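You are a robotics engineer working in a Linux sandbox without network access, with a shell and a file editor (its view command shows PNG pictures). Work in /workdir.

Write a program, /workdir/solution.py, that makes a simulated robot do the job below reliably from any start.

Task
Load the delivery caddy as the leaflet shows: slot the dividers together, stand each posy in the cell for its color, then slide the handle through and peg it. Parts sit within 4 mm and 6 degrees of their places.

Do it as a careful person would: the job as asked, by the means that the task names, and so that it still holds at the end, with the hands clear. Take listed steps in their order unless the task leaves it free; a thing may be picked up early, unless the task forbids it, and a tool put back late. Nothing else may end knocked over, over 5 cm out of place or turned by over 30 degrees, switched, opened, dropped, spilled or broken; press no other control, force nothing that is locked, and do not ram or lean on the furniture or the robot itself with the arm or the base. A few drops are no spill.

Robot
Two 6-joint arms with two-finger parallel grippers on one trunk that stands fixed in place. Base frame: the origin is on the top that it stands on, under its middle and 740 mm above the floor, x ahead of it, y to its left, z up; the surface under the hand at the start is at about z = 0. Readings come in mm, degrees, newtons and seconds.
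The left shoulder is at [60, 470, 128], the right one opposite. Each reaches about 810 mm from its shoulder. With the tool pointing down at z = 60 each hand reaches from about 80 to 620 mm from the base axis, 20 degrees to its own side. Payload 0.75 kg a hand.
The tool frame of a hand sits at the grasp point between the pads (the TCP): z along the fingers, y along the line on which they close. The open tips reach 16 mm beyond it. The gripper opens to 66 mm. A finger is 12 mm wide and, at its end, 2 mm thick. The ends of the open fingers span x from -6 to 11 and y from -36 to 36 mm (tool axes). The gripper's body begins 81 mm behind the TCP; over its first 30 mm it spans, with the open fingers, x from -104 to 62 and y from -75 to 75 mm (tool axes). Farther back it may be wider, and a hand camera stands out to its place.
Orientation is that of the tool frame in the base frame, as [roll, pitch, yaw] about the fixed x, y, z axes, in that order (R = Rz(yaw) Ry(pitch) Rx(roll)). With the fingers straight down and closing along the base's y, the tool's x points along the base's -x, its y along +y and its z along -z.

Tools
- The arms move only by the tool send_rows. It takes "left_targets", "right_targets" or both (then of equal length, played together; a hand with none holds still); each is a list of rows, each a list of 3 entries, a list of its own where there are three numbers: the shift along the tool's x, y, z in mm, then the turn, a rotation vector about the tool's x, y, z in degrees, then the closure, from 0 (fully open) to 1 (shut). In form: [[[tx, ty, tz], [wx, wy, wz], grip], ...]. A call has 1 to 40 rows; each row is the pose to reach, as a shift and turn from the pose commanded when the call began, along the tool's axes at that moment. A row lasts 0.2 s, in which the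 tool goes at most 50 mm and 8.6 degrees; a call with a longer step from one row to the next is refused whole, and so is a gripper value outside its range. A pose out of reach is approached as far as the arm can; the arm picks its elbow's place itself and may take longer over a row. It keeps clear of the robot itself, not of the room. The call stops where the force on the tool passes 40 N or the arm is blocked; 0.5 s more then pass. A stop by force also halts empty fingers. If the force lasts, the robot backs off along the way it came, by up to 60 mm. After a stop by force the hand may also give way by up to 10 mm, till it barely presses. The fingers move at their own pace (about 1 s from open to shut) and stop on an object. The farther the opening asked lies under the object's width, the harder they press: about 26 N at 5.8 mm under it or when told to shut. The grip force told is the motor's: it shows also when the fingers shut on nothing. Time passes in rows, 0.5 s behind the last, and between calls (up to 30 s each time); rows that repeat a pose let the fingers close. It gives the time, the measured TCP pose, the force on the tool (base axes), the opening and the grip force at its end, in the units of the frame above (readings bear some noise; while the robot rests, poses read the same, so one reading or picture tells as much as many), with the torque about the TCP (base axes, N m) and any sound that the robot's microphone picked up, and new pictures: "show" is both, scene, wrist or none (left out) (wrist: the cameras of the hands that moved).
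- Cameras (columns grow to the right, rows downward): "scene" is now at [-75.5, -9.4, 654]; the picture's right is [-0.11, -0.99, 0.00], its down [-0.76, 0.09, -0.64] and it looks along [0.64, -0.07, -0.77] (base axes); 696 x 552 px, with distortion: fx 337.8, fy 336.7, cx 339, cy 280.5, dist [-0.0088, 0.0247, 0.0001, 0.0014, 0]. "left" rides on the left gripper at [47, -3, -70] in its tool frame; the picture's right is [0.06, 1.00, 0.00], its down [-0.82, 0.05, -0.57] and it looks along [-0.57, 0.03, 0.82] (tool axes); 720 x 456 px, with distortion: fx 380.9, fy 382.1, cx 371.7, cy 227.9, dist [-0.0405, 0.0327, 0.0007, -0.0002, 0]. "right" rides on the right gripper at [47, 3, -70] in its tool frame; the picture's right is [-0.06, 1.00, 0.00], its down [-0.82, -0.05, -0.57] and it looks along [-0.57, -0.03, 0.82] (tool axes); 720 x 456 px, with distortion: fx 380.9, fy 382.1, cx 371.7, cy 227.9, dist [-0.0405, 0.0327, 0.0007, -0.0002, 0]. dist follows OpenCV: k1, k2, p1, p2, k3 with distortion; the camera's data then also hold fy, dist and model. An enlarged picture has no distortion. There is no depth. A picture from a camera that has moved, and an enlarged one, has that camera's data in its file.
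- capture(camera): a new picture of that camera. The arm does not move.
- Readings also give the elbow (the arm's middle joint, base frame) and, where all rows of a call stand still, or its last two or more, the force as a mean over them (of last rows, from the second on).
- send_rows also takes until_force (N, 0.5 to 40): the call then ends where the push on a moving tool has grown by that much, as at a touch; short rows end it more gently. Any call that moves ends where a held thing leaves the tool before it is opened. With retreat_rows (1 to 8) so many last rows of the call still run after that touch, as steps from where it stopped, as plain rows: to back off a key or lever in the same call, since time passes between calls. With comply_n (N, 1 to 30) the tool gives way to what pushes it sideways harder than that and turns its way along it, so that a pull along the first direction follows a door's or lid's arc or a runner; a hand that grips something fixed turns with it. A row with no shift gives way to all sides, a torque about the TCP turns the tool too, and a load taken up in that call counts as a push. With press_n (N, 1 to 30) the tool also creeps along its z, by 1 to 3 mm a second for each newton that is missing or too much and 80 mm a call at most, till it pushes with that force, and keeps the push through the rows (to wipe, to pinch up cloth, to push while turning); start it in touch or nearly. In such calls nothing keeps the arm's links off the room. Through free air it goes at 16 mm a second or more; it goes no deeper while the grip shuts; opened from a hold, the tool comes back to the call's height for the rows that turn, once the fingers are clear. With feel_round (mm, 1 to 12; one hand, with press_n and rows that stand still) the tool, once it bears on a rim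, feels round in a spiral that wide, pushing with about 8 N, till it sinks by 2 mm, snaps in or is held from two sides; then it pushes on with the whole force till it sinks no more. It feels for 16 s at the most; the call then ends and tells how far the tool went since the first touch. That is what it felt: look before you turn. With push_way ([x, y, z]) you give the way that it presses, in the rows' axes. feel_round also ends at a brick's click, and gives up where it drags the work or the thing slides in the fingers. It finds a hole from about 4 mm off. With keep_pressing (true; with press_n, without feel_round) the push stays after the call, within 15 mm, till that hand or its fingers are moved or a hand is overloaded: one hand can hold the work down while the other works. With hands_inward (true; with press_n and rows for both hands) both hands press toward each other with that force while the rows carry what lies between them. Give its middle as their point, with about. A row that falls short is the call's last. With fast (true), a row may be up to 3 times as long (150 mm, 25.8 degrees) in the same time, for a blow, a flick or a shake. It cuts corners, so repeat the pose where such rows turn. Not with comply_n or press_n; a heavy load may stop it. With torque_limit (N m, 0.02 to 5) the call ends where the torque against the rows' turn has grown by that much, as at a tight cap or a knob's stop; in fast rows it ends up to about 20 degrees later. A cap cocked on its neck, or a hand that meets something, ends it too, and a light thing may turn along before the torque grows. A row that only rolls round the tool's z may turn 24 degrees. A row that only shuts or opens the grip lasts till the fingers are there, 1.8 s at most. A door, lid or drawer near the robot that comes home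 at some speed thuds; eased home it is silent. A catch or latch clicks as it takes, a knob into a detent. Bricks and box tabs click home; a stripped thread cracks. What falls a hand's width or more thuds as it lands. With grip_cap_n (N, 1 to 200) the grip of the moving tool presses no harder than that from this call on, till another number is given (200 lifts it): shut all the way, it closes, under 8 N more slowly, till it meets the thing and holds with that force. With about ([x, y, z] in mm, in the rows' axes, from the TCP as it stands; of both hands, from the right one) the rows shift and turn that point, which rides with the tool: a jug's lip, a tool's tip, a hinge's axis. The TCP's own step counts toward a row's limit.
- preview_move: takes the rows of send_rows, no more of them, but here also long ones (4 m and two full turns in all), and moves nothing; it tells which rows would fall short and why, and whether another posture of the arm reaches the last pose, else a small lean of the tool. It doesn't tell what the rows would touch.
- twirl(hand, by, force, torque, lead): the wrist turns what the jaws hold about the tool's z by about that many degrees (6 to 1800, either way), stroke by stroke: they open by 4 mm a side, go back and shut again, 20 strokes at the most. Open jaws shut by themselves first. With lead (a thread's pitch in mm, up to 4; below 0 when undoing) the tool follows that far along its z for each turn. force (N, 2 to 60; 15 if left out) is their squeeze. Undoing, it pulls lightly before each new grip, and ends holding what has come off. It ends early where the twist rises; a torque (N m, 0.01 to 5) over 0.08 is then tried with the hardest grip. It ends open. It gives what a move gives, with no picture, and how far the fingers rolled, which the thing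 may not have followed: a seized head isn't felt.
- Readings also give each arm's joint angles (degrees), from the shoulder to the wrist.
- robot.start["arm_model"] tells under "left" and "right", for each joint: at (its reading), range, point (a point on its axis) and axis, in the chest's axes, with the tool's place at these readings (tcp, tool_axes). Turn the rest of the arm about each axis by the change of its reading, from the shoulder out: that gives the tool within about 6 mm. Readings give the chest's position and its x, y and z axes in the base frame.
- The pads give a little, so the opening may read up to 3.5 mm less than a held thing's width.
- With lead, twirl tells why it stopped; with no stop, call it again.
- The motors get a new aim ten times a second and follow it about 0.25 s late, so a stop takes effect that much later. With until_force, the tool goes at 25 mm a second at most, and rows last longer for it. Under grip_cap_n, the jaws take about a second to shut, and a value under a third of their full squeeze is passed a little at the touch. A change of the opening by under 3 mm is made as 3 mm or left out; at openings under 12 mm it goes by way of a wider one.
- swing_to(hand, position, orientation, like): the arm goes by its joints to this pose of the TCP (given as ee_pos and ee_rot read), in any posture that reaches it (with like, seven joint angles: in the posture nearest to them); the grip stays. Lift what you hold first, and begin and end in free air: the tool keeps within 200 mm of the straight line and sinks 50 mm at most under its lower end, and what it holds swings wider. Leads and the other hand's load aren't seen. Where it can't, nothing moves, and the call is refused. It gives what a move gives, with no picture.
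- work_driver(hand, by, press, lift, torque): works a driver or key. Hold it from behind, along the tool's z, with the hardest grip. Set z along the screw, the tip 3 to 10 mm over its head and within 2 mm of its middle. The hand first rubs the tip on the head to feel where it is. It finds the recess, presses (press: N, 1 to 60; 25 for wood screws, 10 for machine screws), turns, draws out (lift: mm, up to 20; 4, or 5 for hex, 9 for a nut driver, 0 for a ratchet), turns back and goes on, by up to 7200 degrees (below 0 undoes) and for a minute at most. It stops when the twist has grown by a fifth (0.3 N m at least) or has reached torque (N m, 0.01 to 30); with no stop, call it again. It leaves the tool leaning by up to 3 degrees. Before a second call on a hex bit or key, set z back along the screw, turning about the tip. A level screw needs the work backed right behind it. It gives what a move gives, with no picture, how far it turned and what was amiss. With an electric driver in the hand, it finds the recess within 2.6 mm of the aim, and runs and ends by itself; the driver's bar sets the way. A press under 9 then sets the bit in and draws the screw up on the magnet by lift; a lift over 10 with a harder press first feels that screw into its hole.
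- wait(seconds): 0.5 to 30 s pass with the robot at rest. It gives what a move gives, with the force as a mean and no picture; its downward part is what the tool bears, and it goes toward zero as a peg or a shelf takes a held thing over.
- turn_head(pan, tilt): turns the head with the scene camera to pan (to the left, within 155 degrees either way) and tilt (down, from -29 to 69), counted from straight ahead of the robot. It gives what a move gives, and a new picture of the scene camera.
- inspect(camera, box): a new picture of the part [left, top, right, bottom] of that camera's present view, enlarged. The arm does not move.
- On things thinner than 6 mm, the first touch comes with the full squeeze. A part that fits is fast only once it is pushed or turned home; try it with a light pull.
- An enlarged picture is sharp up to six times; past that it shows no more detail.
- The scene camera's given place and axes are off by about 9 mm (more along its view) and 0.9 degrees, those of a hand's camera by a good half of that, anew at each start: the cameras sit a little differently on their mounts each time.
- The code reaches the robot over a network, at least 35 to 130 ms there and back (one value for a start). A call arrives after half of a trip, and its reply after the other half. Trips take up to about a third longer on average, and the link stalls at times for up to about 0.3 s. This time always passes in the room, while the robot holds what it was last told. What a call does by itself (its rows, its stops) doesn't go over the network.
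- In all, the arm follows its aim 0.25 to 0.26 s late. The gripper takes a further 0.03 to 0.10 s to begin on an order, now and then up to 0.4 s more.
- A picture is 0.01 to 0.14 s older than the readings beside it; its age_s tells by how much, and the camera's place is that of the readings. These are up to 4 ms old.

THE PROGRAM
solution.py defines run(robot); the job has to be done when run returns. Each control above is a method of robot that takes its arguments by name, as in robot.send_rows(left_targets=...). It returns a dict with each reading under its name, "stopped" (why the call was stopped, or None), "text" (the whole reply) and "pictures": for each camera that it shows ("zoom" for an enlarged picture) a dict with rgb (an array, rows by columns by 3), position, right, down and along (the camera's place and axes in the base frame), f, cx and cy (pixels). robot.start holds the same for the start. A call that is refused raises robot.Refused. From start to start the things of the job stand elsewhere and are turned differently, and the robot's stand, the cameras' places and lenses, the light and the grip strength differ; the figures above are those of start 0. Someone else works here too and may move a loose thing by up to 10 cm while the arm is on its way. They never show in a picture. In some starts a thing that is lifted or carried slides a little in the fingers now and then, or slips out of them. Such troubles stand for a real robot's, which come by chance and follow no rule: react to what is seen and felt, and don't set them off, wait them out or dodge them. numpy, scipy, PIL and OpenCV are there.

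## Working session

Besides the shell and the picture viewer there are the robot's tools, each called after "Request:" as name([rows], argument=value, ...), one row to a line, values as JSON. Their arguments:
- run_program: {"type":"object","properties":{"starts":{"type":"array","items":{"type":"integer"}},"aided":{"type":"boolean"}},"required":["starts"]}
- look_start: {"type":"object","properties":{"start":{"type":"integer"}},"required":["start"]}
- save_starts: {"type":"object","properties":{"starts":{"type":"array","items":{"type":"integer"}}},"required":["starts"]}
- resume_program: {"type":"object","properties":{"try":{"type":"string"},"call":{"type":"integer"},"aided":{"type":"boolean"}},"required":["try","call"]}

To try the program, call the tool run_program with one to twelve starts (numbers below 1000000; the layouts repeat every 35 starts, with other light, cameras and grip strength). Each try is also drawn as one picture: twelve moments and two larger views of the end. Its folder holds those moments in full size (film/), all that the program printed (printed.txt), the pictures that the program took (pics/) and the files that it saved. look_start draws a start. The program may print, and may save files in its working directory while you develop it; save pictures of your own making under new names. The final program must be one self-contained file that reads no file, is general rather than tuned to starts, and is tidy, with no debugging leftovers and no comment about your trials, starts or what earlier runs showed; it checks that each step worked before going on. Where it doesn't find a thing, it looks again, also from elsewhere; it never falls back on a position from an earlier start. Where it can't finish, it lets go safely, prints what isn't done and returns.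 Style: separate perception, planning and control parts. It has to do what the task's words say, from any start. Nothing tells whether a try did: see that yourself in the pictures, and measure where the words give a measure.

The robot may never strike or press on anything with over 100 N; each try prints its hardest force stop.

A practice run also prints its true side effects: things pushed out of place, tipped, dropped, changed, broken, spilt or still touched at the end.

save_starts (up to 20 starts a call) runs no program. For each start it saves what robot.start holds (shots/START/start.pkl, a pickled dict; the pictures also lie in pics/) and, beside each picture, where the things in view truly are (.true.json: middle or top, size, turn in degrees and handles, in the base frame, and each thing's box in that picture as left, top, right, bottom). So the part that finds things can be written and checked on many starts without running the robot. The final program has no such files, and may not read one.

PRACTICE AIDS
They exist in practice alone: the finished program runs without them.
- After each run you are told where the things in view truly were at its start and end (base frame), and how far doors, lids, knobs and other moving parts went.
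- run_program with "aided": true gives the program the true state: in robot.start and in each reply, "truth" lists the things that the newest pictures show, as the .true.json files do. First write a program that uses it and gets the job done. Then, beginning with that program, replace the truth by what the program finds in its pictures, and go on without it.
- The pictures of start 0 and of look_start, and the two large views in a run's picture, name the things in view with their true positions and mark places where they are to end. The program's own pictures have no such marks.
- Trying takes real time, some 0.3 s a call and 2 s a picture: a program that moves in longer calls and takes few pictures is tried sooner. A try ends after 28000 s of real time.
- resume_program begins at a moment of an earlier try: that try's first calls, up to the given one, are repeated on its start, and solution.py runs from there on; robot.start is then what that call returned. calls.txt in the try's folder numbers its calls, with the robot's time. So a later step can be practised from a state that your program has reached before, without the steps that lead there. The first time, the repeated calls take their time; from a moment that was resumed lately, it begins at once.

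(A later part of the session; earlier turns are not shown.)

```bash
cd /workdir; cat dev/src/g_plan.py
```

```text
# ======================================================================================
# Planning: how each part can be held and how it goes in
# ======================================================================================
Grips = namedtuple("Grips", "poses widths prices symmetries force lift")
Stage = namedtuple("Stage", "pose look tolerance")
Offers = namedtuple("Offers", "prices postures")    # of holding a thing, for each symmetry and grip
Pick = namedtuple("Pick", "arm grip width")
Scoop = namedtuple("Scoop", "arm grip sweep upright")
Drag = namedtuple("Drag", "arm grip way")
Insert = namedtuple("Insert", "arm stages")
Lay = namedtuple("Lay", "arm pose")
HandOver = namedtuple("HandOver", "arm pose pick")
SCOOP_WIDTH = 16                # the room between the fingers for a leaning divider's upper edge


def grip(point, lean, overhang, roll=0.0):
    """The tool's pose in a thing's frame, the fingertips reaching past the point by the overhang."""
    return shift(point) @ turn(X * roll) @ pointing(0, lean) @ shift(-PAD_X, 0, overhang - 16)


def grips_from(entries, symmetries, force, lift):
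    """From (pose, width, price) entries; lift is how far the thing is first raised straight up."""
    return Grips(*(np.array(column) for column in zip(*entries)), symmetries, force, lift)


def divider_grips(places):
    upright = [(grip((x, 0, 34), lean, 8), 4, abs(x) / 100 + (lean / 60) ** 2)
               for x in places for lean in range(-30, 61, 15)]
    flat = [(grip((x, 0, 22), lean, 0.5, roll), DIVIDER_HEIGHT, 3 + abs(x) / 100 + abs(lean) / 20)
            for x in places for lean in (0, 20) for roll in (90, -90)]
    return grips_from(upright + flat, rotations(2, [0, 180]), 200, 50)


GRIPS = {
    "long divider": divider_grips((-84, -42, -21, 21, 42, 84)),
    "short divider": divider_grips((-36, -24, 24, 36)),
    "posy": grips_from([(grip((0, 0, 69.5), lean, 8), 28, price) for lean, price in
                        ((0, 1.0), (45, 0), (55, 0), (65, 0.1), (80, 0.3))], rotations(2, range(0, 360, 10)), 20, 50),
    "bar": grips_from([(grip((side * x, 0, 0), lean, 5), 18, (lean / 60) ** 2)
                       for x in (35, 65, 95, 125, 153) for side in (1, -1) for lean in range(-30, 46, 15)],
                      np.array([turn(180 * axis) for axis in (0 * X, X, Y, Z)]), 200, 35),
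    "peg": grips_from([(grip((0, 0, 11), side * lean, 4), 16, 0.2 * (side < 0)) for lean in range(50, 131, 10) for side in (1, -1)]
                      + [(grip((0, 0, -3), 0, 4, roll), SHANK + 20, 4) for roll in (90, -90)], rotations(2, range(0, 360, 10)), 20, 22),
    "peg block": grips_from([(turn(Z * yaw) @ grip((x, 0, 27), lean, 5), 34, 0) for yaw in (0, 180)
                             for x in (-30, 0, 30) for lean in range(-30, 61, 15)], rotations(2, [0]), 20, 35),
}


def standoff(thing, grips):
    """How far behind each grip the open hand is clear of the thing, and stops to look."""
    return np.where((thing.kind == "posy") & (grips[..., 2, 2] < -0.9), 80.0, 55.0)


def ways_in(step, bar):
    """The alternative ways to a step's seat: stages of the thing's pose in the caddy's frame. At
    some the cameras look; at those with a tolerance it hangs free and is brought that close.
    The bar's pose in that frame is given once it is threaded."""
    def stage(*offset, look=False, tolerance=None, spin=(0, 0, 0)):
        return Stage(step.seat @ shift(offset) @ turn(spin), look, tolerance)

    if step.kind == "long divider":     # lowered askew past the posts, then swung in above the ribs
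        return [[stage(0, 0, 72, spin=Z * skew), stage(0, 0, 52, spin=Z * skew * 0.7, tolerance=1.2),
                 stage(0, 0, 51, look=True, tolerance=1.4), stage(0, 0, 35), stage(0, 0, 22, look=True), stage(0, 0, -0.5)]
                for skew in (20, -20)]
    if step.kind == "short divider":    # one corner dips in and feels for its wall, then the other follows
        return [[stage(3 * s, 0, 66, spin=dip), stage(3 * s, 0, 57, spin=dip, tolerance=1.2), stage(2.5 * s, 0, 49, spin=dip),
                 stage(0.3 * s, 0, 47.5, spin=dip, tolerance=1.1), stage(-2 * s, 0, 44, spin=dip),
                 stage(-2 * s, 0, 35, spin=dip / 5), stage(0, 0, 30, look=True), stage(0, 0, 14), stage(0, 0, -0.5)]
                for s, dip in ((1, -5 * Y), (-1, 5 * Y))]
    if step.kind == "posy":
        return [[stage(0, 0, 72), stage(0, 0, 52, tolerance=1.5), stage(0, 0, 36),
                 stage(0, 0, 3.5, look=True, tolerance=1.2), stage(0, 0, -1)]]
    if step.kind == "bar":              # slid in till it balances in one post, then taken anew beyond that post and drawn on
        halves = {s: ([stage(s * 326, 0, 0), stage(s * 309, 0, 0, look=True, tolerance=1.6), stage(s * 292, 0, 0),
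                       stage(s * 280, 0, 0, look=True), stage(s * 200, 0, 0), stage(s * EYE, 0, 0, look=True, tolerance=1.5)],
                      [stage(s * 60, 0, 0, look=True, tolerance=1.6), stage(s * 47, 0, 0, look=True, tolerance=1.6),
                       stage(s * 30, 0, 0), stage(s * 18, 0, 0, look=True), stage(0, 0, 0, tolerance=1.5)]) for s in (1, -1)}
        if bar is None:
            return [first for first, _ in halves.values()]
        x = bar[0, 3]
        half = halves[np.copysign(1, x)][int(abs(x) < EYE + 20)]
        return [[stage(x, 0, 0)] + [ahead for ahead in half if abs(ahead.pose[0, 3]) <= abs(x)]]
    side, bar = np.sign(step.seat[0, 3]), HANDLE.seat if bar is None else bar
    x, y, z = bar[:3, 3] + PEG_HOLE * side * np.sign(bar[0, 0]) * bar[:3, 0] + 9 * Z - step.seat[:3, 3]
    # With its tip in the hole the peg draws the bar along, so that its head comes down clear of the post.
    return [[stage(x + side * 6, y, z + 46), stage(x, y, z + 31, tolerance=1.1), stage(x, y, z + 17),
             stage(side * 0.7, y, z + 17, look=True), stage(0, y, z)]]


def waypoints(way):
    """Poses along a way, so close together that a hand can't pass an obstacle between two."""
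    poses = [stage.pose for stage in way[:-1:2] + way[-1:]]
    return np.vstack([poses[:1]] + [between(a, b, np.linspace(0, 1, int(norm((b - a)[:3, 3]) / 25) + 2)[1:])
                                    for a, b in zip(poses, poses[1:])])


# ======================================================================================
# Planning: postures, clearance, routes and the next move
# ======================================================================================
def strain(q):
    """How awkward postures are: 0 for easy ones, infinite where the arm must not go."""
    least, low = np.array([[-70, -70, 27, -160, 12, -165], [-40, -25, 50, -100, 30, -135]])
    high, most = np.array([[110, 55, 138, 100, 100, 135], [140, 66, 162, 160, 117, 165]])
    beyond = np.maximum((low - q) / (low - least), (q - high) / (most - high)).clip(0, None)
    return np.where((beyond <= 1).all(-1), 2 * (beyond ** 2).sum(-1), np.inf)


def hand_balls(opening):
    """Centres, for each opening given, and radii of the balls that stand for a hand."""
    balls = np.vstack([FINGERS[1].balls, FINGERS[-1].balls, HAND_BODY.balls])
    sides = np.repeat([0.5, -0.5, 0], [len(FINGERS[1].balls)] * 2 + [len(HAND_BODY.balls)])
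    return balls[:, :3] + np.multiply.outer(opening, np.outer(sides, Y)), balls[:, 3]


class Planner:
    """Chooses arms, grips and routes in the scene as it was last seen."""

    DETOUR = 3.0                # the price of setting a thing down or handing it over on the way
    CRAMPED = 9.0               # the price of a grip from which on a fallen divider is first freed
    SLIP = 0.12                 # how far a carried thing may swing in the fingers, in radians
    ROOM = np.array([18.0, 20.0, 140.0])    # kept in transit from things, from clutter and from the table

    def __init__(self, rig, scene):
        self.rig, self.scene, self.random = rig, scene, np.random.default_rng(0)

    def obstacles(self, but=None):
        return self.rig.fixtures() + [thing for thing in self.scene.things if thing is not but]

    def gaps(self, arm, q, opening, obstacles, load=None):
        """Gaps of the arm at these joints to the obstacles, to unknown clutter and to the table."""
        upper, fore, tool = (arm.model.base @ link for link in arm.model.chain(q + arm.model.errors[:6]))
        centres, radii = hand_balls(opening)
        own = clearance(apply(arm.model.chain(q)[2], centres), radii, [Thing("no go", np.eye(4), shape=NO_GO)])
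        if load:
            carried = apply(arm.hold, load.shape.balls[:, :3])
            swollen = load.shape.balls[:, 3] + self.SLIP * norm(carried, axis=1)
            upper_arm = Thing("upper arm", np.eye(4), shape=UPPER_ARM_BODY)
            own = np.minimum(own, clearance(apply(inv(upper) @ tool, carried), swollen, [upper_arm]))
            centres, radii = np.vstack([centres, carried]), np.r_[radii, swollen]
        centres = np.concatenate([apply(tool, centres), apply(fore, FOREARM_BODY.balls[:, :3])], axis=-2)
        radii = np.r_[radii, FOREARM_BODY.balls[:, 3]]
        return np.stack([np.minimum(clearance(centres, radii, obstacles), own),
                         (self.scene.clutter.distance(centres) - radii).min(-1), (centres[..., 2] - radii).min(-1)], -1)

    def offers(self, arm, thing, poses, grips, widths):
        """What it costs to take the thing through the poses, the open hand coming or going at the last."""
        carried = np.array(poses) @ (GRIPS[thing.kind].symmetries[:, None] @ grips)[:, :, None]
        backed = carried[:, :, -1:] @ np.array([[shift(-f * far * Z) for f in (0.33, 0.66, 1)] for far in standoff(thing, grips)])
        paths = np.concatenate([carried, backed], axis=2)
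        q, slant = arm.model.joints(paths), np.abs(paths[..., -1, 2, 1])
        prices = (strain(q) + sum(4 * np.exp(-(norm(q - stop, axis=-1) / 25) ** 2) for stop in arm.stops)).max(-1) + 8 * slant
        fit = np.isfinite(prices) & (np.ptp(q, axis=-2).max(-1) < 100) & ((paths @ [0, 0, -100, 1])[..., 2].min(-1) > 50)
        fit &= slant < 0.6 + paths[..., -1, 2, 3] / 800
        prices[~fit] = np.inf
        if fit.any():
            opening = np.broadcast_to(open_for(widths), fit.shape)[fit][:, None]
            things, clutter, table = self.gaps(arm, q[fit], opening, self.obstacles(but=thing)).min(1).T
            crowding = 4 * np.exp(-things.clip(-3, None) / 3) + (10 - clutter).clip(0, None) / 8
            prices[fit] += np.where((things > -2) & (table > -1), crowding + 6 * (things < 0.5), np.inf)
        return Offers(prices, np.nan_to_num(q[:, :, 0]))

    def lift(self, thing):
        """The shift by which the thing is first raised; a threaded bar stays in its posts."""
        return shift((0 if self.scene.is_threaded(thing) else GRIPS[thing.kind].lift) * Z)

    def rest_offers(self, arm, thing, pose, grips, widths):
        return self.offers(arm, thing, [self.lift(thing) @ pose, pose], grips, widths)

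    def way_offers(self, arm, thing, ways, grips, widths):
        """The offers of all the ways, one after the other. The bar droops unless held near its middle."""
        offers = [self.offers(arm, thing, self.scene.caddy.pose @ waypoints(way), grips, widths) for way in ways]
        prices, postures = (np.vstack(column) for column in zip(*offers))
        if thing.kind == "bar":
            prices += np.abs(grips[:, 0, 3] / 65) ** 3
        return Offers(prices, postures)

    def room(self, thing, poses):
        """How far the thing would be from everything else in each of the poses."""
        centres, radii = apply(poses, thing.shape.balls[:, :3]), thing.shape.balls[:, 3]
        return np.minimum(clearance(centres, radii, self.obstacles(but=thing), 40.0),
                          (self.scene.clutter.distance(centres) - radii).min(-1))

    def free_spots(self, thing):
        """Poses in which the thing can rest on bare table: well spread between the arms, and for
        the bar also just beside where it is."""
        rest = LOOKS[thing.kind].rests[0]
        yaws = [0] if thing.kind == "posy" else range(0, 360, 45)
        places = np.array(list(itertools.product(range(100, 480, 15), range(-240, 241, 15))))
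        poses = np.array([[flat_pose(x, y, yaw) @ rest for yaw in yaws] for x, y in places])
        merit, chosen = self.room(thing, poses).max(1) - 0.1 * np.abs(places[:, 1]) - 0.05 * np.abs(places[:, 0] - 180), []
        for i in np.argsort(-merit):
            if len(chosen) < (10 if thing.kind == "posy" else 4) and all(norm(places[i] - places[j]) > 70 for j in chosen):
                chosen.append(i)
        below = flat_pose(*thing.position[:2], heading(thing.pose[:, 0]))
        beside = [below @ shift(side * y * Y) @ rest for y in (30, 45, 60) for side in (1, -1) if thing.kind == "bar"]
        spots = np.array(beside + list(np.vstack(poses[chosen])))
        return spots[self.room(thing, spots) > 12]

    def resting_place(self, arm):
        """Where the arm can set down what it holds: in its old place, or else on bare table."""
        thing = arm.held
        for spot in [thing.taken_from, *self.free_spots(thing)]:
            prices = self.rest_offers(arm, thing, spot, inv(arm.hold)[None], np.array([arm.opening])).prices
            if np.isfinite(prices).any():
                return spot @ GRIPS[thing.kind].symmetries[prices.argmin()]
        return thing.taken_from

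    def next_move(self, thing, ways, directly=True):
        """The price of bringing the thing to the end of one of the ways, and the first move of that."""
        grips, arms = GRIPS[thing.kind], list(self.rig.arms.values())
        holder = next((arm for arm in arms if arm.held is thing), None)
        if not holder and "divider" in thing.kind and footing(thing.pose)[1] > 12 and self.pick_price(thing) > self.CRAMPED:
            rescues = self.scoops if footing(thing.pose)[1] < 62 else self.drags
            price, move = min([(np.inf, None), *rescues(thing)], key=lambda option: option[0])
            if move:
                return price + self.CRAMPED, move
        if holder:
            poses, widths = inv(holder.hold)[None], np.array([holder.opening])
            starts = {holder: Offers(np.zeros((1, 1)), holder.q[None, None])}
        else:
            poses, widths = grips.poses, grips.widths
            starts = self.pickups(thing, thing.pose, arms)
        options = [(np.inf, None, None)]
        for arm, start in starts.items() if directly else ():
            price, (s, e, g) = cheapest_carry(start, self.way_offers(arm, thing, ways, poses, widths))
            way, symmetry = ways[e // len(grips.symmetries)], grips.symmetries[e % len(grips.symmetries)]
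            options.append((price, (s, g), Insert(arm, [stage._replace(pose=stage.pose @ symmetry) for stage in way])))
        dear = starts and min(option[0] for option in options) > min(s.prices.min() for s in starts.values()) + self.DETOUR
        if dear and not self.scene.is_threaded(thing):
            ends = {arm: self.way_offers(arm, thing, ways, grips.poses, grips.widths) for arm in arms}
            detours = self.hand_overs if "divider" in thing.kind else self.stopovers
            if any(np.isfinite(end.prices).any() for end in ends.values()):
                options += detours(thing, starts, poses, widths, ends)
        price, index, move = min(options, key=lambda option: option[0])
        if move and not holder:
            move = Pick(move.arm, grips.symmetries[index[0]] @ poses[index[1]], widths[index[1]])
        return price, move

    def pickups(self, thing, pose, arms):
        """The offers of those arms that can take the thing from a resting pose."""
        grips = GRIPS[thing.kind]
        offers = {arm: self.rest_offers(arm, thing, pose, grips.poses, grips.widths) for arm in arms}
        return {arm: Offers(o.prices + grips.prices, o.postures) for arm, o in offers.items() if np.isfinite(o.prices).any()}

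    def scoops(self, divider):
        """Options of standing a leaning divider up, with one finger behind its upper edge."""
        foot, lean = footing(divider.pose)
        angles = np.radians(np.linspace(lean, 10, 7))
        arc = DIVIDER_HEIGHT * np.c_[0 * angles, np.sin(angles), np.cos(angles) - 1] + (0, 1 - open_for(SCOOP_WIDTH) / 2, 8)
        sweep = np.array([foot @ shift(offset) for offset in [arc[0] + 4 * Y, *arc[arc[:, 1] > 0], 0 * Y]])
        places = np.arange(-0.75, 0.75, 0.015) * divider.shape.high[0]
        grips = np.array([grip((x, 0, 34), swing, 8) for x in places for swing in (-15, 0, 15)])
        symmetries, own = GRIPS[divider.kind].symmetries, inv(divider.pose)
        for arm in self.rig.arms.values():
            prices = self.offers(arm, divider, [self.lift(divider) @ foot, *sweep[::-1]], grips, SCOOP_WIDTH).prices
            prices += np.abs(grips[:, 0, 3]) / 100
            s, g = np.unravel_index(prices.argmin(), prices.shape)
            tools = own @ sweep @ symmetries[s] @ grips[g]
            yield prices[s, g], Scoop(arm, tools[0], tools[1:], own @ foot @ turn(lean * X) @ inv(own @ foot))

    def drags(self, divider):
        """Options of drawing a lying divider away from its neighbours, with the fingertips on its face."""
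        foot, middle = footing(divider.pose)[0], apply(divider.pose, DIVIDER_HEIGHT / 2 * Z)
        face = shift(middle + 2 * Z - foot[:3, 3]) @ foot
        grips = np.array([turn(yaw * Z) @ grip((0, 0, 0), lean, 0) for yaw in (0, 90) for lean in (0, 20, 40)])
        symmetries = GRIPS[divider.kind].symmetries
        for arm, way in itertools.product(self.rig.arms.values(), circle(30, 0, 8) @ foot[:3, :3].T):
            prices = self.offers(arm, divider, [shift(f * way) @ face for f in (1, 0.5, 0)], grips, 4).prices
            room = self.room(divider, np.array([shift(f * way) @ divider.pose for f in np.arange(0.1, 3, 0.1)]))
            s, g = np.unravel_index(prices.argmin(), prices.shape)
            yield (prices[s, g] + 10 * np.exp(-room / 20).mean(),
                   Drag(arm, inv(divider.pose) @ face @ symmetries[s] @ grips[g], way))

    def busy_parts(self, thing, move):
        """The arm's parts and the thing, at each of the poses between which the move takes place."""
        model, hold = move.arm.model, move.arm.hold if move.arm.held else inv(move.grip)
        if isinstance(move, Insert):
            poses = [self.scene.caddy.pose @ move.stages[i].pose for i in (0, -1)]
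        else:
            poses = [shift(z * Z) @ (move if move.arm.held else thing).pose for z in (0, 60)]
        return [part for pose in poses for part in
                [Thing(thing.kind, pose)] + model.parts(model.joints(pose @ inv(hold)), FULL_OPENING) if np.isfinite(part.pose).all()]

    def stopovers(self, thing, starts, poses, widths, ends):
        """Options of setting the thing down where it can be taken anew."""
        able = [arm for arm, end in ends.items() if np.isfinite(end.prices).any()]
        for spot in self.free_spots(thing):
            onward = min([20.0] + [cheapest_carry(again, ends[arm])[0] for arm, again in self.pickups(thing, spot, able).items()])
            for arm, start in starts.items():
                price, (s, e, g) = cheapest_carry(start, self.rest_offers(arm, thing, spot, poses, widths))
                pose = spot @ GRIPS[thing.kind].symmetries[e]
                if thing.kind == "bar":     # held by its end, it should not go far
                    price += norm(apply(pose, thing.shape.corners) - thing.corners, axis=1).max() / 80
                yield price + onward + self.DETOUR, (s, g), Lay(arm, pose)

    def hand_overs(self, thing, starts, poses, widths, ends):
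        """Options of passing the thing to the other hand, high above the table."""
        grips = GRIPS[thing.kind]
        # A hand that will have to give the thing back should leave as much of it free as it can.
        giving_back = 40 - np.abs(grips.poses @ [0, 0, -100, 1])[:, 0] / 6
        for (giver, start), yaw, roll in itertools.product(starts.items(), range(0, 180, 30), (0, 60, -60)):
            taker, station = self.rig.other(giver), flat_pose(240, 0, yaw, 260) @ turn(X * roll)
            given = self.offers(giver, thing, [station], poses, widths).prices + start.prices.min(0)
            taken = (self.offers(taker, thing, [station], grips.poses, grips.widths).prices
                     + np.minimum(ends[taker].prices.min(0), giving_back) + grips.prices)
            totals = given[:, :, None, None] + taken
            for index in np.argsort(totals, axis=None)[:min(150, np.isfinite(totals).sum())]:
                s, g, t, h = np.unravel_index(index, totals.shape)
                first, second = grips.symmetries[s] @ poses[g], grips.symmetries[t] @ grips.poses[h]
                centres, radii = hand_balls(open_for(grips.widths[h]))
                if clearance(apply(second, centres), radii, hand_parts(first, open_for(widths[g]))) > 12:
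                    pick = Pick(taker, inv(grips.symmetries[s]) @ second, grips.widths[h])
                    yield (totals[s, g, t, h] + self.DETOUR, (start.prices[:, g].argmin(), g),
                           HandOver(giver, station @ grips.symmetries[s], pick))
                    break

    def pick_price(self, thing):
        return min([np.inf] + [offers.prices.min() for offers in self.pickups(thing, thing.pose, self.rig.arms.values()).values()])

    def room_for(self, peg, block):
        """The moves, if any are needed, that shift the peg block a little so that the peg can be taken."""
        grips, home, balls = GRIPS[block.kind], block.pose, block.shape.balls
        options = [(self.pick_price(peg), ())]
        starts = self.pickups(block, home, self.rig.arms.values()) if options[0][0] > 2 * self.DETOUR else {}
        for (arm, start), offset, spin in itertools.product(starts.items(), circle(42, 0, 24), (-18, 0, 18)):
            spot = shift(offset) @ home @ turn(Z * spin)
            if clearance(apply(spot, balls[:, :3]), balls[:, 3], self.obstacles(but=block)) > 4:
                price, (_, _, g) = cheapest_carry(start, self.rest_offers(arm, block, spot, grips.poses, grips.widths))
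                block.pose = spot
                options.append((price + self.pick_price(peg) + self.DETOUR, (Pick(arm, grips.poses[g], grips.widths[g]), Lay(arm, spot))))
                block.pose = home
        return min(options, key=lambda option: option[0])[1]

    def viewpoints(self, arm, target, distances, yaws=(-180, 180), leans=(-20, 45), spins=(-150, 150)):
        """Postures, well clear of everything, in which the hand's camera sees the target past the fingers."""
        sight = unit([-0.33, 0, 0.94])
        yaw, lean, spin, distance = np.random.default_rng(0).uniform(*zip(yaws, leans, spins, distances), (1000, 4)).T
        poses = pointing(yaw, lean) @ np.array([turn(sight * angle) for angle in spin])
        poses[:, :3, 3] = target - np.einsum("nij,nj->ni", poses[:, :3, :3], arm.model.camera[:3, 3] + np.outer(distance, sight))
        q = arm.model.joints(poses)
        q = q[strain(q) < 0.5]
        return q[(self.gaps(arm, q, FULL_OPENING, self.obstacles()) >= (25, 30, 200)).all(1)] if len(q) else q

    def lookout(self, arm, busy):
        """A posture on the arm's own side from which its camera sees the caddy, well away from
        the other arm and the busy parts."""
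        target, busy = self.scene.caddy.position.round(-1) + 80 * Z, [*busy, *self.rig.other(arm).parts()]
        q = self.viewpoints(arm, target, (430, 540), np.sort(np.multiply((-45, -100), arm.model.side)), (15, 42), (0, 0))
        centres, radii = hand_balls(FULL_OPENING)
        aside = (arm.model.tool(q)[:, :3, 3] - target) * (1, arm.model.side, 1)
        q = q[np.argsort(strain(q) + norm(aside - (-150, 310, 220), axis=1) / 100)]
        return next((joints for joints in q if clearance(apply(arm.model.tool(joints), centres), radii, busy, 99.0) > 80),
                    arm.model.joints(arm.model.parked))

    def searching_postures(self):
        """Arms and postures that show the table from near by, first where the scene camera can't see it."""
        places = lattice(range(60, 661, 20), range(-480, 621, 20), [8])
        places = places[self.scene.clutter.distance(places + 120 * Z) > 0]
        places = places[clearance(places[:, None], 0.0, self.obstacles()) > 5]
        interest = np.where(self.rig.lens("scene").shows(places, self.obstacles()), 1.0, 8.0)
        nearby = norm(places[:, None] - places, axis=2) < 150
        for _ in range(10):
            middle = np.argmax(nearby @ interest)
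            options = []
            for arm in self.rig.arms.values():
                for q in self.viewpoints(arm, places[middle], (320, 430))[:12]:
                    lens = self.rig.lens(arm.hand, q)
                    options.append((lens.shows(places, self.obstacles()) & (norm(places - lens.eye, axis=1) < 480), arm, q))
            interest[nearby[middle]] *= 0.6
            if options:
                shown, arm, q = max(options, key=lambda option: interest @ option[0])
                interest[shown] *= 0.05
                yield arm, q

    def leg(self, arm, a, b):
        """Joint readings from a to b, a thing in the hand staying as high and as upright as at the ends."""
        fractions = np.linspace(0, 1, int(np.abs((b - a) * [1, 1, 1, 0.5, 0.5, 0.5]).max() / 1.2) + 3)
        q = a + np.outer(fractions, b - a)
        if arm.held and arm.held.kind != "peg":
            poses = arm.model.tool(q)
            poses[:, 2, 3] = np.linspace(poses[0, 2, 3], poses[-1, 2, 3], len(q))
            up = (poses @ arm.hold)[:, :3, 2]
            wanted = unit(up[0] + np.outer(fractions, up[-1] - up[0]))
            swing = unit(np.cross(up, wanted)) * np.arccos((up * wanted).sum(1).clip(-1, 1))[:, None]
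            poses[:, :3, :3] = Rotation.from_rotvec(swing).as_matrix() @ poses[:, :3, :3]
            q = arm.model.joints(poses)
        return q

    def route(self, arm, goal):
        """Legs from where the arm is to the goal's joint readings, by a lazily checked roadmap."""
        ends = np.array([arm.q, goal])
        if np.isnan(ends).any():
            raise Setback(f"a pose is out of the {arm.hand} arm's reach")
        obstacles = self.obstacles(but=arm.held) + self.rig.other(arm).parts()
        opening = max(arm.opening, FULL_OPENING * (1 - arm.closure))
        end_gaps, end_places = self.gaps(arm, ends, opening, obstacles, arm.held), arm.model.tool(ends)[:, :3, 3]
        steepest = max(120, ends[:, 4].max() + 1)

        def clear(q, care):
            if np.isnan(q).any() or np.abs(np.diff(q, axis=0)).max() > 12 or not 8 < q[:, 4].min() <= q[:, 4].max() < steepest:
                return False
            away = norm(arm.model.tool(q)[:, None, :3, 3] - end_places, axis=2)[..., None]
            needed = np.minimum((end_gaps - 2 + away * [0.08, 0.1, 0.6] * care).min(1), self.ROOM * care)
            return all((self.gaps(arm, q[::n], opening, obstacles, arm.held) >= needed[::n]).all() for n in (7, 1))

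        along = arm.model.tool(np.nan_to_num(self.leg(arm, *ends)))
        anchors = along[np.linspace(0, len(along) - 1, 5).astype(int)]
        anchors[:, :3, 3] = 0
        anchors = list(zip(np.linspace(*end_places, 5), anchors))
        sway = (0, 0, 30) if arm.held and arm.held.kind == "posy" else (18, 18, 25)
        for care, scattered, stride in ((1.0, 8, 1000), (1.0, 30, 60), (0.7, 50, 30), (0.4, 80, 20)):
            lifts = [shift(place + z * Z) @ pose for place, pose in anchors for z in (40, 80, 130, 190)]
            lifts += [shift(place) @ pose @ shift(-70 * Z) for place, pose in anchors]
            lifts += [shift(place + self.random.uniform((-150, -120, 20), (80, 120, 270))) @ turn(self.random.normal(0, sway)) @ pose
                      for place, pose in anchors * scattered]
            nodes = arm.model.joints(np.array(lifts))
            nodes = nodes[np.isfinite(strain(nodes))]
            nodes = np.vstack([ends] + [q for q in nodes if clear(np.array([q, q]), care)])
            lengths = norm((nodes[:, None] - nodes) * [1, 1, 1, 0.5, 0.5, 0.4], axis=2)
            lengths, legs = 12 + lengths + lengths ** 2 / stride, {}
            for _ in range(100 + 5 * scattered):
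                reached, before = dijkstra(lengths, indices=0, return_predecessors=True)
                if np.isinf(reached[1]):
                    break
                hops, node = [], 1
                while node:
                    hops, node = [(before[node], node)] + hops, before[node]
                for i, j in [hop for hop in hops if hop not in legs]:
                    legs[i, j] = self.leg(arm, nodes[i], nodes[j])
                    if not clear(legs[i, j], care):
                        lengths[i, j] = lengths[j, i] = np.inf
                        break
                else:
                    return [legs[hop] for hop in hops]
        raise Setback(f"there is no clear route for the {arm.hand} arm")


def open_for(width):
    """The opening with which the fingers come to a grip of that width, and leave it."""
    return np.interp(width, (4, 16, 18, 28, 46), (21, 29, 35, 51, 62))


def cheapest_carry(start, end):
    """The least price of carrying a thing from one set of offers to another, much turning being
    dear; and the index of its start, of its end and of its grip."""
    def windings(q):
        return np.stack([q[..., 5] + 0.8 * q[..., 3] - q[..., 0], 0.8 * q[..., 3]], -1) / 160

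    prices = start.prices[:, None] + end.prices + ((windings(start.postures)[:, None] - windings(end.postures)) ** 2).sum(-1)
    return prices.min(), np.unravel_index(prices.argmin(), prices.shape)
```

```bash
cd /workdir; cat dev/src/f_find.py; sed -n 1,215p dev/src/d_vision.py
```

```text
# ======================================================================================
# Perception: finding the parts of the kit by their colours and their edges
# ======================================================================================
TINTS = {"teal": (-0.35, -0.24), "wood": (0.15, 0.18), "card": (0.06, 0.11), "red": (0.64, -0.02),
         "white": (-0.085, -0.095), "pink": (0.52, -0.38), "purple": (0.15, -0.67), "yellow": (0.2, 0.98)}

Looks = namedtuple("Looks", "marks rests yaws spread quality")


def lattice(xs, ys, zs):
    return np.array(list(itertools.product(xs, ys, zs)), float)


def divider_looks(half):
    return Looks([("card", 1, lattice(np.linspace(8 - half, half - 8, 8), [0], (6, 22, 38)))],
                 [np.eye(4), shift(0, 22, 2) @ turn(90 * X)], range(0, 360, 6), (5, 5, 1, 1, 1, 3), 0.68)


# Marks are (colour, weight, points); None stands for the thing's own colour, and points with a
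# negative weight lie outside it. Rests are the ways it can lie on the table, the usual one first.
LOOKS = {
    "caddy": Looks([("teal", 1, np.vstack([lattice(range(-120, 121, 30), (-66, 66), (8, 50)), lattice((-131, 131), [0], (60, 100, 130))])),
                    ("teal", -0.5, np.vstack([lattice(range(-120, 121, 40), [-82], [0]), lattice(range(-80, 81, 40), [82], [RIM])]))],
                   [np.eye(4)], range(-180, 0, 4), (6, 6, 0, 0, 0, 3), 0.6),
    "rack": Looks([("wood", 1, lattice(range(-128, 129, 32), (-44, -18, 18, 44), [12])),
                   ("wood", -0.5, np.vstack([lattice(range(-120, 121, 40), (-62, 62), [0]), lattice((-150, 150), (-40, 0, 40), [0])]))],
                  [np.eye(4)], range(0, 360, 4), (7, 7, 1, 0.2, 0.2, 2.5), 0.66),
    "posy": Looks([("white", 0.5, np.vstack([circle(19, 6, 6), circle(17, 36, 6)])), (None, 0.5, circle(11, 107, 8)),
                   ("white", -0.25, circle(38, 10, 12)), (None, -0.25, circle(32, 118, 12))],
                  [np.eye(4), shift(-40, 0, 26) @ turn(90 * Y)], range(0, 360, 10), (4, 4, 1, 0.3, 0.3, 5), 0.68),
    "bar": Looks([("wood", 1, lattice(range(-160, 161, 16), [0], [0])),
                  ("wood", -0.7, np.vstack([lattice(range(-150, 151, 50), (-28, 28), [0]), lattice((-186, 186), [0], [0])]))],
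                 [shift(9 * Z), shift(9 * Z) @ turn(90 * X)], range(0, 180, 2), (6, 6, 1, 0.2, 0.2, 1.5), 0.8),
    "peg block": Looks([("card", 1, lattice(range(-38, 39, 19), (-11, 11), (8, 30))),
                        ("card", -0.6, np.vstack([lattice((-30, 0, 30), (-30, 30), (0, 34)), lattice((-58, 58), [0], (0, 34))]))],
                       [np.eye(4)], range(0, 180, 10), (4, 4, 1, 0.2, 0.2, 5), 0.72),
    "peg": Looks([("red", 1, np.vstack([circle(4.5, 4, 4), circle(4.5, 16, 4), lattice([0], [0], (-4, -10, -16, -21))])),
                  ("red", -0.5, np.vstack([circle(9, -14, 4), lattice([0], [0], (29, -33))]))],
                 [shift(8 * Z) @ turn(90 * Y), shift(20 * Z) @ turn(180 * Y)], range(0, 360, 12), (2.5, 2.5, 1, 1, 1, 7), 0.56),
    "long divider": divider_looks(125), "short divider": divider_looks(61),
}


class Search:
    """Looks for things that rest on the table, in a wide view of it."""

    STEP, PAD = 3.0, 66
    GRID = np.stack(np.meshgrid(np.arange(-90, 760, STEP), np.arange(-620, 720, STEP), [0], indexing="ij"), -1)[:, :, 0]

    def __init__(self, view):
        self.view, self.likeness = view, {}
        tint, light = (image[..., 1:] for image in tints(view))
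        for name, usual in TINTS.items():       # a thing may catch any part of the table's local light
            off = tint - np.float32(usual)
            missed = np.clip(-(off * light).sum(2) / ((light ** 2).sum(2) + 1e-6), 0, 1)[..., None]
            self.likeness[name] = np.exp(-(norm(off + missed * light, axis=2) / (0.35 * norm(usual) + 0.025)) ** 4)

    def colour_match(self, thing, others):
        """The share of the thing that is in sight, and how well the worst of its colours shows there."""
        shares, matches = [], []
        for colour, weight, points in LOOKS[thing.kind].marks:
            if weight > 0:
                points = apply(thing.pose, points)
                shown = self.view.shows(points, others)
                likeness = self.view.at(self.likeness[colour or thing.colour], self.view.project(points[shown]))
                shares.append(shown.mean())
                matches.append(likeness.sum() / (len(likeness) + 0.5))
        return min(shares), min(matches)

    def marks_match(self, kind, pose):
        """How well the colours on and round a thing of one colour fit the pose."""
        return sum(weight * self.view.at(self.likeness[colour], self.view.project(apply(pose, points))).mean()
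                   for colour, weight, points in LOOKS[kind].marks)

    def outline_match(self, shape, rest, places):
        """How well the picture's edges follow a round shape that stands at each of the places."""
        eye = apply(inv(rest), (450, 0, 600))
        points, tangents = shape.edges_from(eye)
        facing = np.flatnonzero(~shape.hides(points, eye))[::3]
        poses = rotations(2, heading((self.view.eye - places).T)) @ rest
        pixels, ahead = (self.view.project(apply(poses, p[facing]) + places[:, None]) for p in (points, points + tangents))
        return self.view.edge_support(pixels, (ahead - pixels)[..., ::-1] * [-1, 1], 5.0).mean(1)

    def guesses(self, kind, colour, rest, known, how_many):
        """The resting poses that match best in colour, in what the known things leave unexplained."""
        looks, view, hidden, layers = LOOKS[kind], self.view, self.view.blind.copy(), {}
        hidden[[0, -1]] = hidden[:, [0, -1]] = 1
        for thing in known:
            for piece in thing.shape.pieces:
                view.cover(apply(thing.pose, piece), 1, hidden)

        def layer(name, level):
            if (name, level) not in layers:
                seen = view.at(np.where(hidden, 0.3, self.likeness[name]), view.project(self.GRID + level * Z))
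                layers[name, level] = np.pad(seen.astype(np.float32), self.PAD)
            return layers[name, level]

        round_here = isinstance(SHAPES[kind], TurnedShape) and abs(rest[2, 2]) > 0.9
        yaws = [0] if round_here else looks.yaws
        scores = np.zeros((len(yaws), *self.GRID.shape[:2]), np.float32)
        for score, yaw in zip(scores, yaws):
            for name, weight, points in looks.marks:
                for i, j, k in np.rint(apply(flat_pose(0, 0, yaw) @ rest, points) / self.STEP).astype(int):
                    seen = layer(name or colour, k * self.STEP)[self.PAD + i:, self.PAD + j:]
                    score += weight / len(points) * seen[:score.shape[0], :score.shape[1]]
        if round_here:
            hopeful = scores[0] > 0.3
            scores[0, hopeful] += 1.5 * (self.outline_match(SHAPES[kind], rest, self.GRID[hopeful]) - 0.3)
        for _ in range(how_many):
            n, i, j = np.unravel_index(scores.argmax(), scores.shape)
            if scores[n, i, j] < 0.38:
                return
            yield shift(self.GRID[i, j]) @ flat_pose(0, 0, yaws[n]) @ rest
            alike = np.cos(np.radians(np.subtract(yaws, yaws[n]))) > 0.7
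            scores[alike, max(0, i - 5):i + 6, max(0, j - 5):j + 6] = 0

    def sharpness(self, pose):
        """Pixels to the millimetre on a thing there."""
        return self.view.focal[0] / self.view.depth(pose[:3, 3])

    def resolves(self, pose):
        return self.sharpness(pose) > 0.74

    def finds(self, kind, shape, colours, rests, known, doubt):
        """Things of the kind that rest in one of these ways and are not known yet, each with a rating."""
        looks = LOOKS[kind]
        for colour, (rank, rest) in itertools.product(colours, enumerate(rests)):
            for pose in filter(self.resolves, self.guesses(kind, colour, rest, known, 24 if colour == "white" else 10)):
                fit = locate([self.view], shape, pose, looks.spread, known)
                thing = Thing(kind, fit.pose, colour)
                merit, match = fit.merit - doubt(thing), self.colour_match(thing, known)[1]
                leeway = 0.35 * max(0, match - 0.65) if colour else 0   # a rose's colour makes up for faint edges
                if merit + leeway > looks.quality and fit.share > 0.4 and match > 0.35:
                    yield merit + 0.2 * match - 0.07 * rank + 0.15 * np.log(self.sharpness(pose)), thing


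# ======================================================================================
# Perception: pictures, and fitting a shape's edges to them
# ======================================================================================
def told_pose(picture):
    u, _, vt = np.linalg.svd(np.array([picture["right"], picture["down"], picture["along"]]).T)
    pose = shift(picture["position"])
    pose[:3, :3] = u @ vt
    return pose


class View:
    """A picture with its lens and the true pose of its camera."""

    DIRECTIONS = 8

    def __init__(self, picture, pose):
        self.rgb, self.pose, self.told = np.asarray(picture["rgb"]), pose, told_pose(picture)
        self.size = np.array(self.rgb.shape[1::-1])
        self.focal = np.array([picture["f"], picture.get("fy", picture["f"])])
        self.centre = np.array([picture["cx"], picture["cy"]]) - 0.5
        self.dist = np.array(picture.get("dist", np.zeros(5)), float)
        self.log = cv2.GaussianBlur(np.log(self.rgb.astype(np.float32) + 12), (0, 0), 0.8)
        self.blind = np.zeros(self.rgb.shape[:2], np.uint8)     # where the robot is in the picture
        self.fingers = []       # those that hold a thing, and hide only what is behind them
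        self._distances = None

    @property
    def eye(self):
        return self.pose[:3, 3]

    def depth(self, points):
        return (points - self.eye) @ self.pose[:3, 2]

    def project(self, points):
        local = (np.asarray(points, float) - self.eye) @ self.pose[:3, :3]
        x, y = np.moveaxis(local[..., :2] / np.maximum(local[..., 2:], 2), -1, 0)
        r = np.minimum(x * x + y * y, 3)
        k1, k2, p1, p2, k3 = self.dist
        gain = 1 + r * (k1 + r * (k2 + r * k3)) + 2 * p1 * np.clip(y, -2, 2) + 2 * p2 * np.clip(x, -2, 2)
        return np.stack([x * gain + p2 * r, y * gain + p1 * r], -1) * self.focal + self.centre

    def rays(self, pixels):
        seen = (np.asarray(pixels, float).reshape(-1, 1, 2) - self.centre) / self.focal
        straight = cv2.undistortPoints(seen, np.eye(3), self.dist)[:, 0]
        return unit(np.c_[straight, np.ones(len(straight))]) @ self.pose[:3, :3].T

    def on_level(self, pixels, z):
        rays = self.rays(pixels)
        return self.eye + rays * ((z - self.eye[2]) / np.minimum(rays[:, 2:], -1e-3))

    def at(self, image, pixels):
        u, v = np.moveaxis(np.clip(np.rint(pixels), 0, self.size - 1).astype(int), -1, 0)
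        return image[v, u]

    def shows(self, points, others=()):
        """Which points are in the picture, and hidden neither by the robot nor by other things."""
        pixels = self.project(points)
        shown = (self.depth(points) > 15) & ((pixels > 3) & (pixels < self.size - 4)).all(-1)
        shown &= self.at(self.blind, pixels) == 0
        for other in [*others, *self.fingers]:
            corners = other.corners
            near = shown.copy()
            if self.depth(corners).min() > 15:
                box = self.project(corners)
                near &= ((pixels > box.min(0) - 15) & (pixels < box.max(0) + 15)).all(-1)
            if near.any():
                back = inv(other.pose)
                shown[near] = ~other.shape.hides(apply(back, points[near]), apply(back, self.eye), grown=0.4)
        return shown

    def cover(self, corners, rim, mask):
        """Marks in the mask what a convex piece hides, and a rim of pixels round it."""
        depth = self.depth(corners) - 12
        ahead = depth > 0
        if ahead.any():
            cuts = [a + (b - a) * da / (da - db) for a, da in zip(corners[ahead], depth[ahead])
                    for b, db in zip(corners[~ahead], depth[~ahead])]
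            corners = np.vstack([corners[ahead]] + cuts)
            hull = cv2.convexHull(np.clip(self.project(corners), -9000, 9000).astype(np.int32))
            cv2.fillConvexPoly(mask, hull, 1)
            cv2.polylines(mask, [hull], True, 1, max(1, int(2 * rim)))

    def edge_distances(self):
        """For each direction, how far every pixel is from an edge that faces about that way."""
        if self._distances is None:
            smooth = cv2.GaussianBlur(self.log, (0, 0), 0.8)
            gx, gy = cv2.Sobel(smooth, -1, 1, 0), cv2.Sobel(smooth, -1, 0, 1)
            edges = cv2.Canny((gx * 125).astype(np.int16), (gy * 125).astype(np.int16), 14, 26, L2gradient=True) > 0
            doubled = np.arctan2(2 * (gx * gy).sum(2), (gx * gx - gy * gy).sum(2))
            self._distances = np.array([
                cv2.distanceTransform((~(edges & (np.cos(doubled - a) > 0.75))).astype(np.uint8), cv2.DIST_L2, 3)
                for a in np.arange(self.DIRECTIONS, dtype=np.float32) * 2 * np.pi / self.DIRECTIONS])
        return self._distances

    def edge_support(self, pixels, normals, tolerance):
        """From 0 to 1: how near each pixel is to an edge with that normal."""
        direction = np.rint(np.arctan2(normals[..., 1], normals[..., 0]) / np.pi * self.DIRECTIONS).astype(int)
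        u, v = np.moveaxis(np.clip(np.rint(pixels), 0, self.size - 1).astype(int), -1, 0)
        return np.maximum(0, 1 - np.minimum(self.edge_distances()[direction % self.DIRECTIONS, v, u], 999) / tolerance)

    def nearest_edges(self, pixels, normals, span):
        """Offset along each normal to the likeliest edge within the span, and that edge's weight."""
        steps = np.arange(-span - 2, span + 3)
        profile = 0
        for aside in (-1.5, 0, 1.5):
            xy = ((pixels + aside * normals[:, ::-1] * [-1, 1])[:, None] + steps[:, None] * normals[:, None])
            profile = profile + cv2.remap(self.log, xy.astype(np.float32), None, cv2.INTER_LINEAR,
                                          borderMode=cv2.BORDER_REPLICATE) / 3
        slope = norm(profile[:, 2:] - profile[:, :-2], axis=2) / 2
        mid, steps = slope[:, 1:-1], steps[2:-2]
        peaks = (mid >= slope[:, :-2]) & (mid >= slope[:, 2:]) & (mid > 0.022)
        score = peaks * np.minimum(mid, 0.12) * np.exp(-0.5 * (steps / (0.6 * span)) ** 2)
        i, j = np.arange(len(score)), score.argmax(1)
        a, b, c = slope[i, j], slope[i, j + 1], slope[i, j + 2]
        offset = steps[j] + np.clip(0.5 * (a - c) / np.minimum(a - 2 * b + c, -1e-9), -1, 1)
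        return offset, (score[i, j] > 0) * np.minimum(b / 0.08, 1)


class Outline:
    """The edge points of a shape that a view shows, and how they move with a twist about a pivot."""

    def __init__(self, view, shape, pose, pivot, others):
        eye = apply(inv(pose), view.eye)
        points, tangents = shape.edges_from(eye)
        facing = ~shape.hides(points, eye)
        points, tangents = apply(pose, points[facing]), tangents[facing] @ pose[:3, :3].T
        shown = view.shows(points, others)
        self.view, self.share = view, shown.mean() if len(shown) else 0.0
        self.points, tangents = points[shown], tangents[shown]
        self.pixels = view.project(self.points)
        self.normals = unit(view.project(self.points + 0.1 * tangents) - self.pixels)[:, ::-1] * [-1, 1]
        axes, arms = pivot[:3, :3].T, self.points - pivot[:3, 3]
        motions = list(axes) + [np.radians(np.cross(axis, arms)) for axis in axes]
        self.motion = np.stack([view.project(self.points + 0.01 * m) - self.pixels for m in motions], -1) / 0.01


class Fit:
    """A pose found in pictures: the share of shown edge points that lie on edges, their number,
    the share of the outline in sight, and the information on a twist about the pivot."""

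    def __init__(self, pose, quality=0.0, count=0, share=0.0, information=None):
        self.pose, self.quality, self.count, self.share, self.information = pose, quality, count, share, information

    @property
    def merit(self):
        return self.quality * self.count / (self.count + 10)

    def good(self, quality=0.6, count=30):
        return self.quality >= quality and self.count >= count


def likely_twists(outlines, spread, how_many=3):
    """A coarse-to-fine random search for the twists that bring the outlines onto edges."""
    random = np.random.default_rng(0)
    picks = [(o, slice(None, None, max(1, len(o.pixels) * len(outlines) // 220))) for o in outlines]
    motion = np.vstack([o.motion[pick] for o, pick in picks])
    effect = np.einsum("nij,nik->jk", motion, motion) / len(motion)
    step = 1.3 * np.sqrt(np.diag(effect) @ spread ** 2)
    best = np.zeros((1, 6))
    for level in itertools.count():
        scatter = np.linalg.cholesky(inv(np.diag((1.3 * spread) ** -2.0) + (level > 0) * 2 * effect / step ** 2))
        tried = np.vstack([best, best[random.integers(len(best), size=1200)] + random.normal(size=(1200, 6)) @ scatter.T])
        tolerance = max(2.5, 0.6 * step)
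        score = sum(o.view.edge_support(o.pixels[pick] + np.tensordot(tried, o.motion[pick], (1, 2)),
                                        o.normals[pick], tolerance).sum(1) for o, pick in picks) / len(motion)
        tried = tried[np.argsort(0.004 * ((tried / spread) ** 2).sum(1) - score)[:200]]
        best = []
        while len(tried) and len(best) < 6:
            best.append(tried[0])
            apart = tried - tried[0]
            tried = tried[((apart @ effect) * apart).sum(1) > max(3.0, 0.3 * step) ** 2]
        best = np.array(best)
        if step < 3.5:
            return best[:how_many]
        step *= 0.55


def refine(views, shape, pose, spread, pivot, others, offset, spans=(5, 4, 3, 2)):
    """Robust Gauss-Newton steps from the pose twisted by the offset."""
    carried, prior = inv(pivot) @ pose, np.diag(spread ** -2.0)
    for span in spans:
        moved = pivot @ twist(offset)
        outlines = [o for o in (Outline(v, shape, moved @ carried, moved, others) for v in views) if len(o.pixels)]
        if not outlines:
            return Fit(pose)
        found = [o.view.nearest_edges(o.pixels, o.normals, span) for o in outlines]
        gap, strength = (np.concatenate(part) for part in zip(*found))
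        slopes = np.vstack([np.einsum("ni,nij->nj", o.normals, o.motion) for o in outlines])
        change = np.zeros(6)
        for _ in range(5):
            weight = 0.3 * strength / (1 + ((gap - slopes @ change) / (0.35 * span)) ** 2) ** 2
            information = slopes.T @ (slopes * weight[:, None])
            change = np.linalg.solve(information + prior, slopes.T @ (weight * gap) - prior @ offset)
        offset = twist_of(twist(offset) @ twist(change))
    on_edge = (strength > 0) & (np.abs(gap - slopes @ change) < 1.3)
    return Fit(pivot @ twist(offset) @ carried, on_edge.mean(), int(on_edge.sum()),
               max(o.share for o in outlines), information + prior)


def locate(views, shape, pose, spread, others=(), pivot=None):
    """Finds the shape near the pose. The spread is that of a twist about the pivot, which unless
    given has the world's axes and lies at the shape's origin."""
    spread = np.maximum(np.array(spread, float), 1e-3)
    pivot = shift(pose[:3, 3]) if pivot is None else pivot
    outlines = [o for o in (Outline(v, shape, pose, pivot, others) for v in views) if len(o.pixels) > 8]
    if not outlines:
        return Fit(pose)
    fits = [refine(views, shape, pose, spread, pivot, others, t) for t in likely_twists(outlines, spread)]

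    def rating(fit):
        away = twist_of(inv(pivot) @ fit.pose @ inv(pose) @ pivot) / spread
        return fit.merit - 0.004 * away @ away
    return max(fits, key=rating)
```

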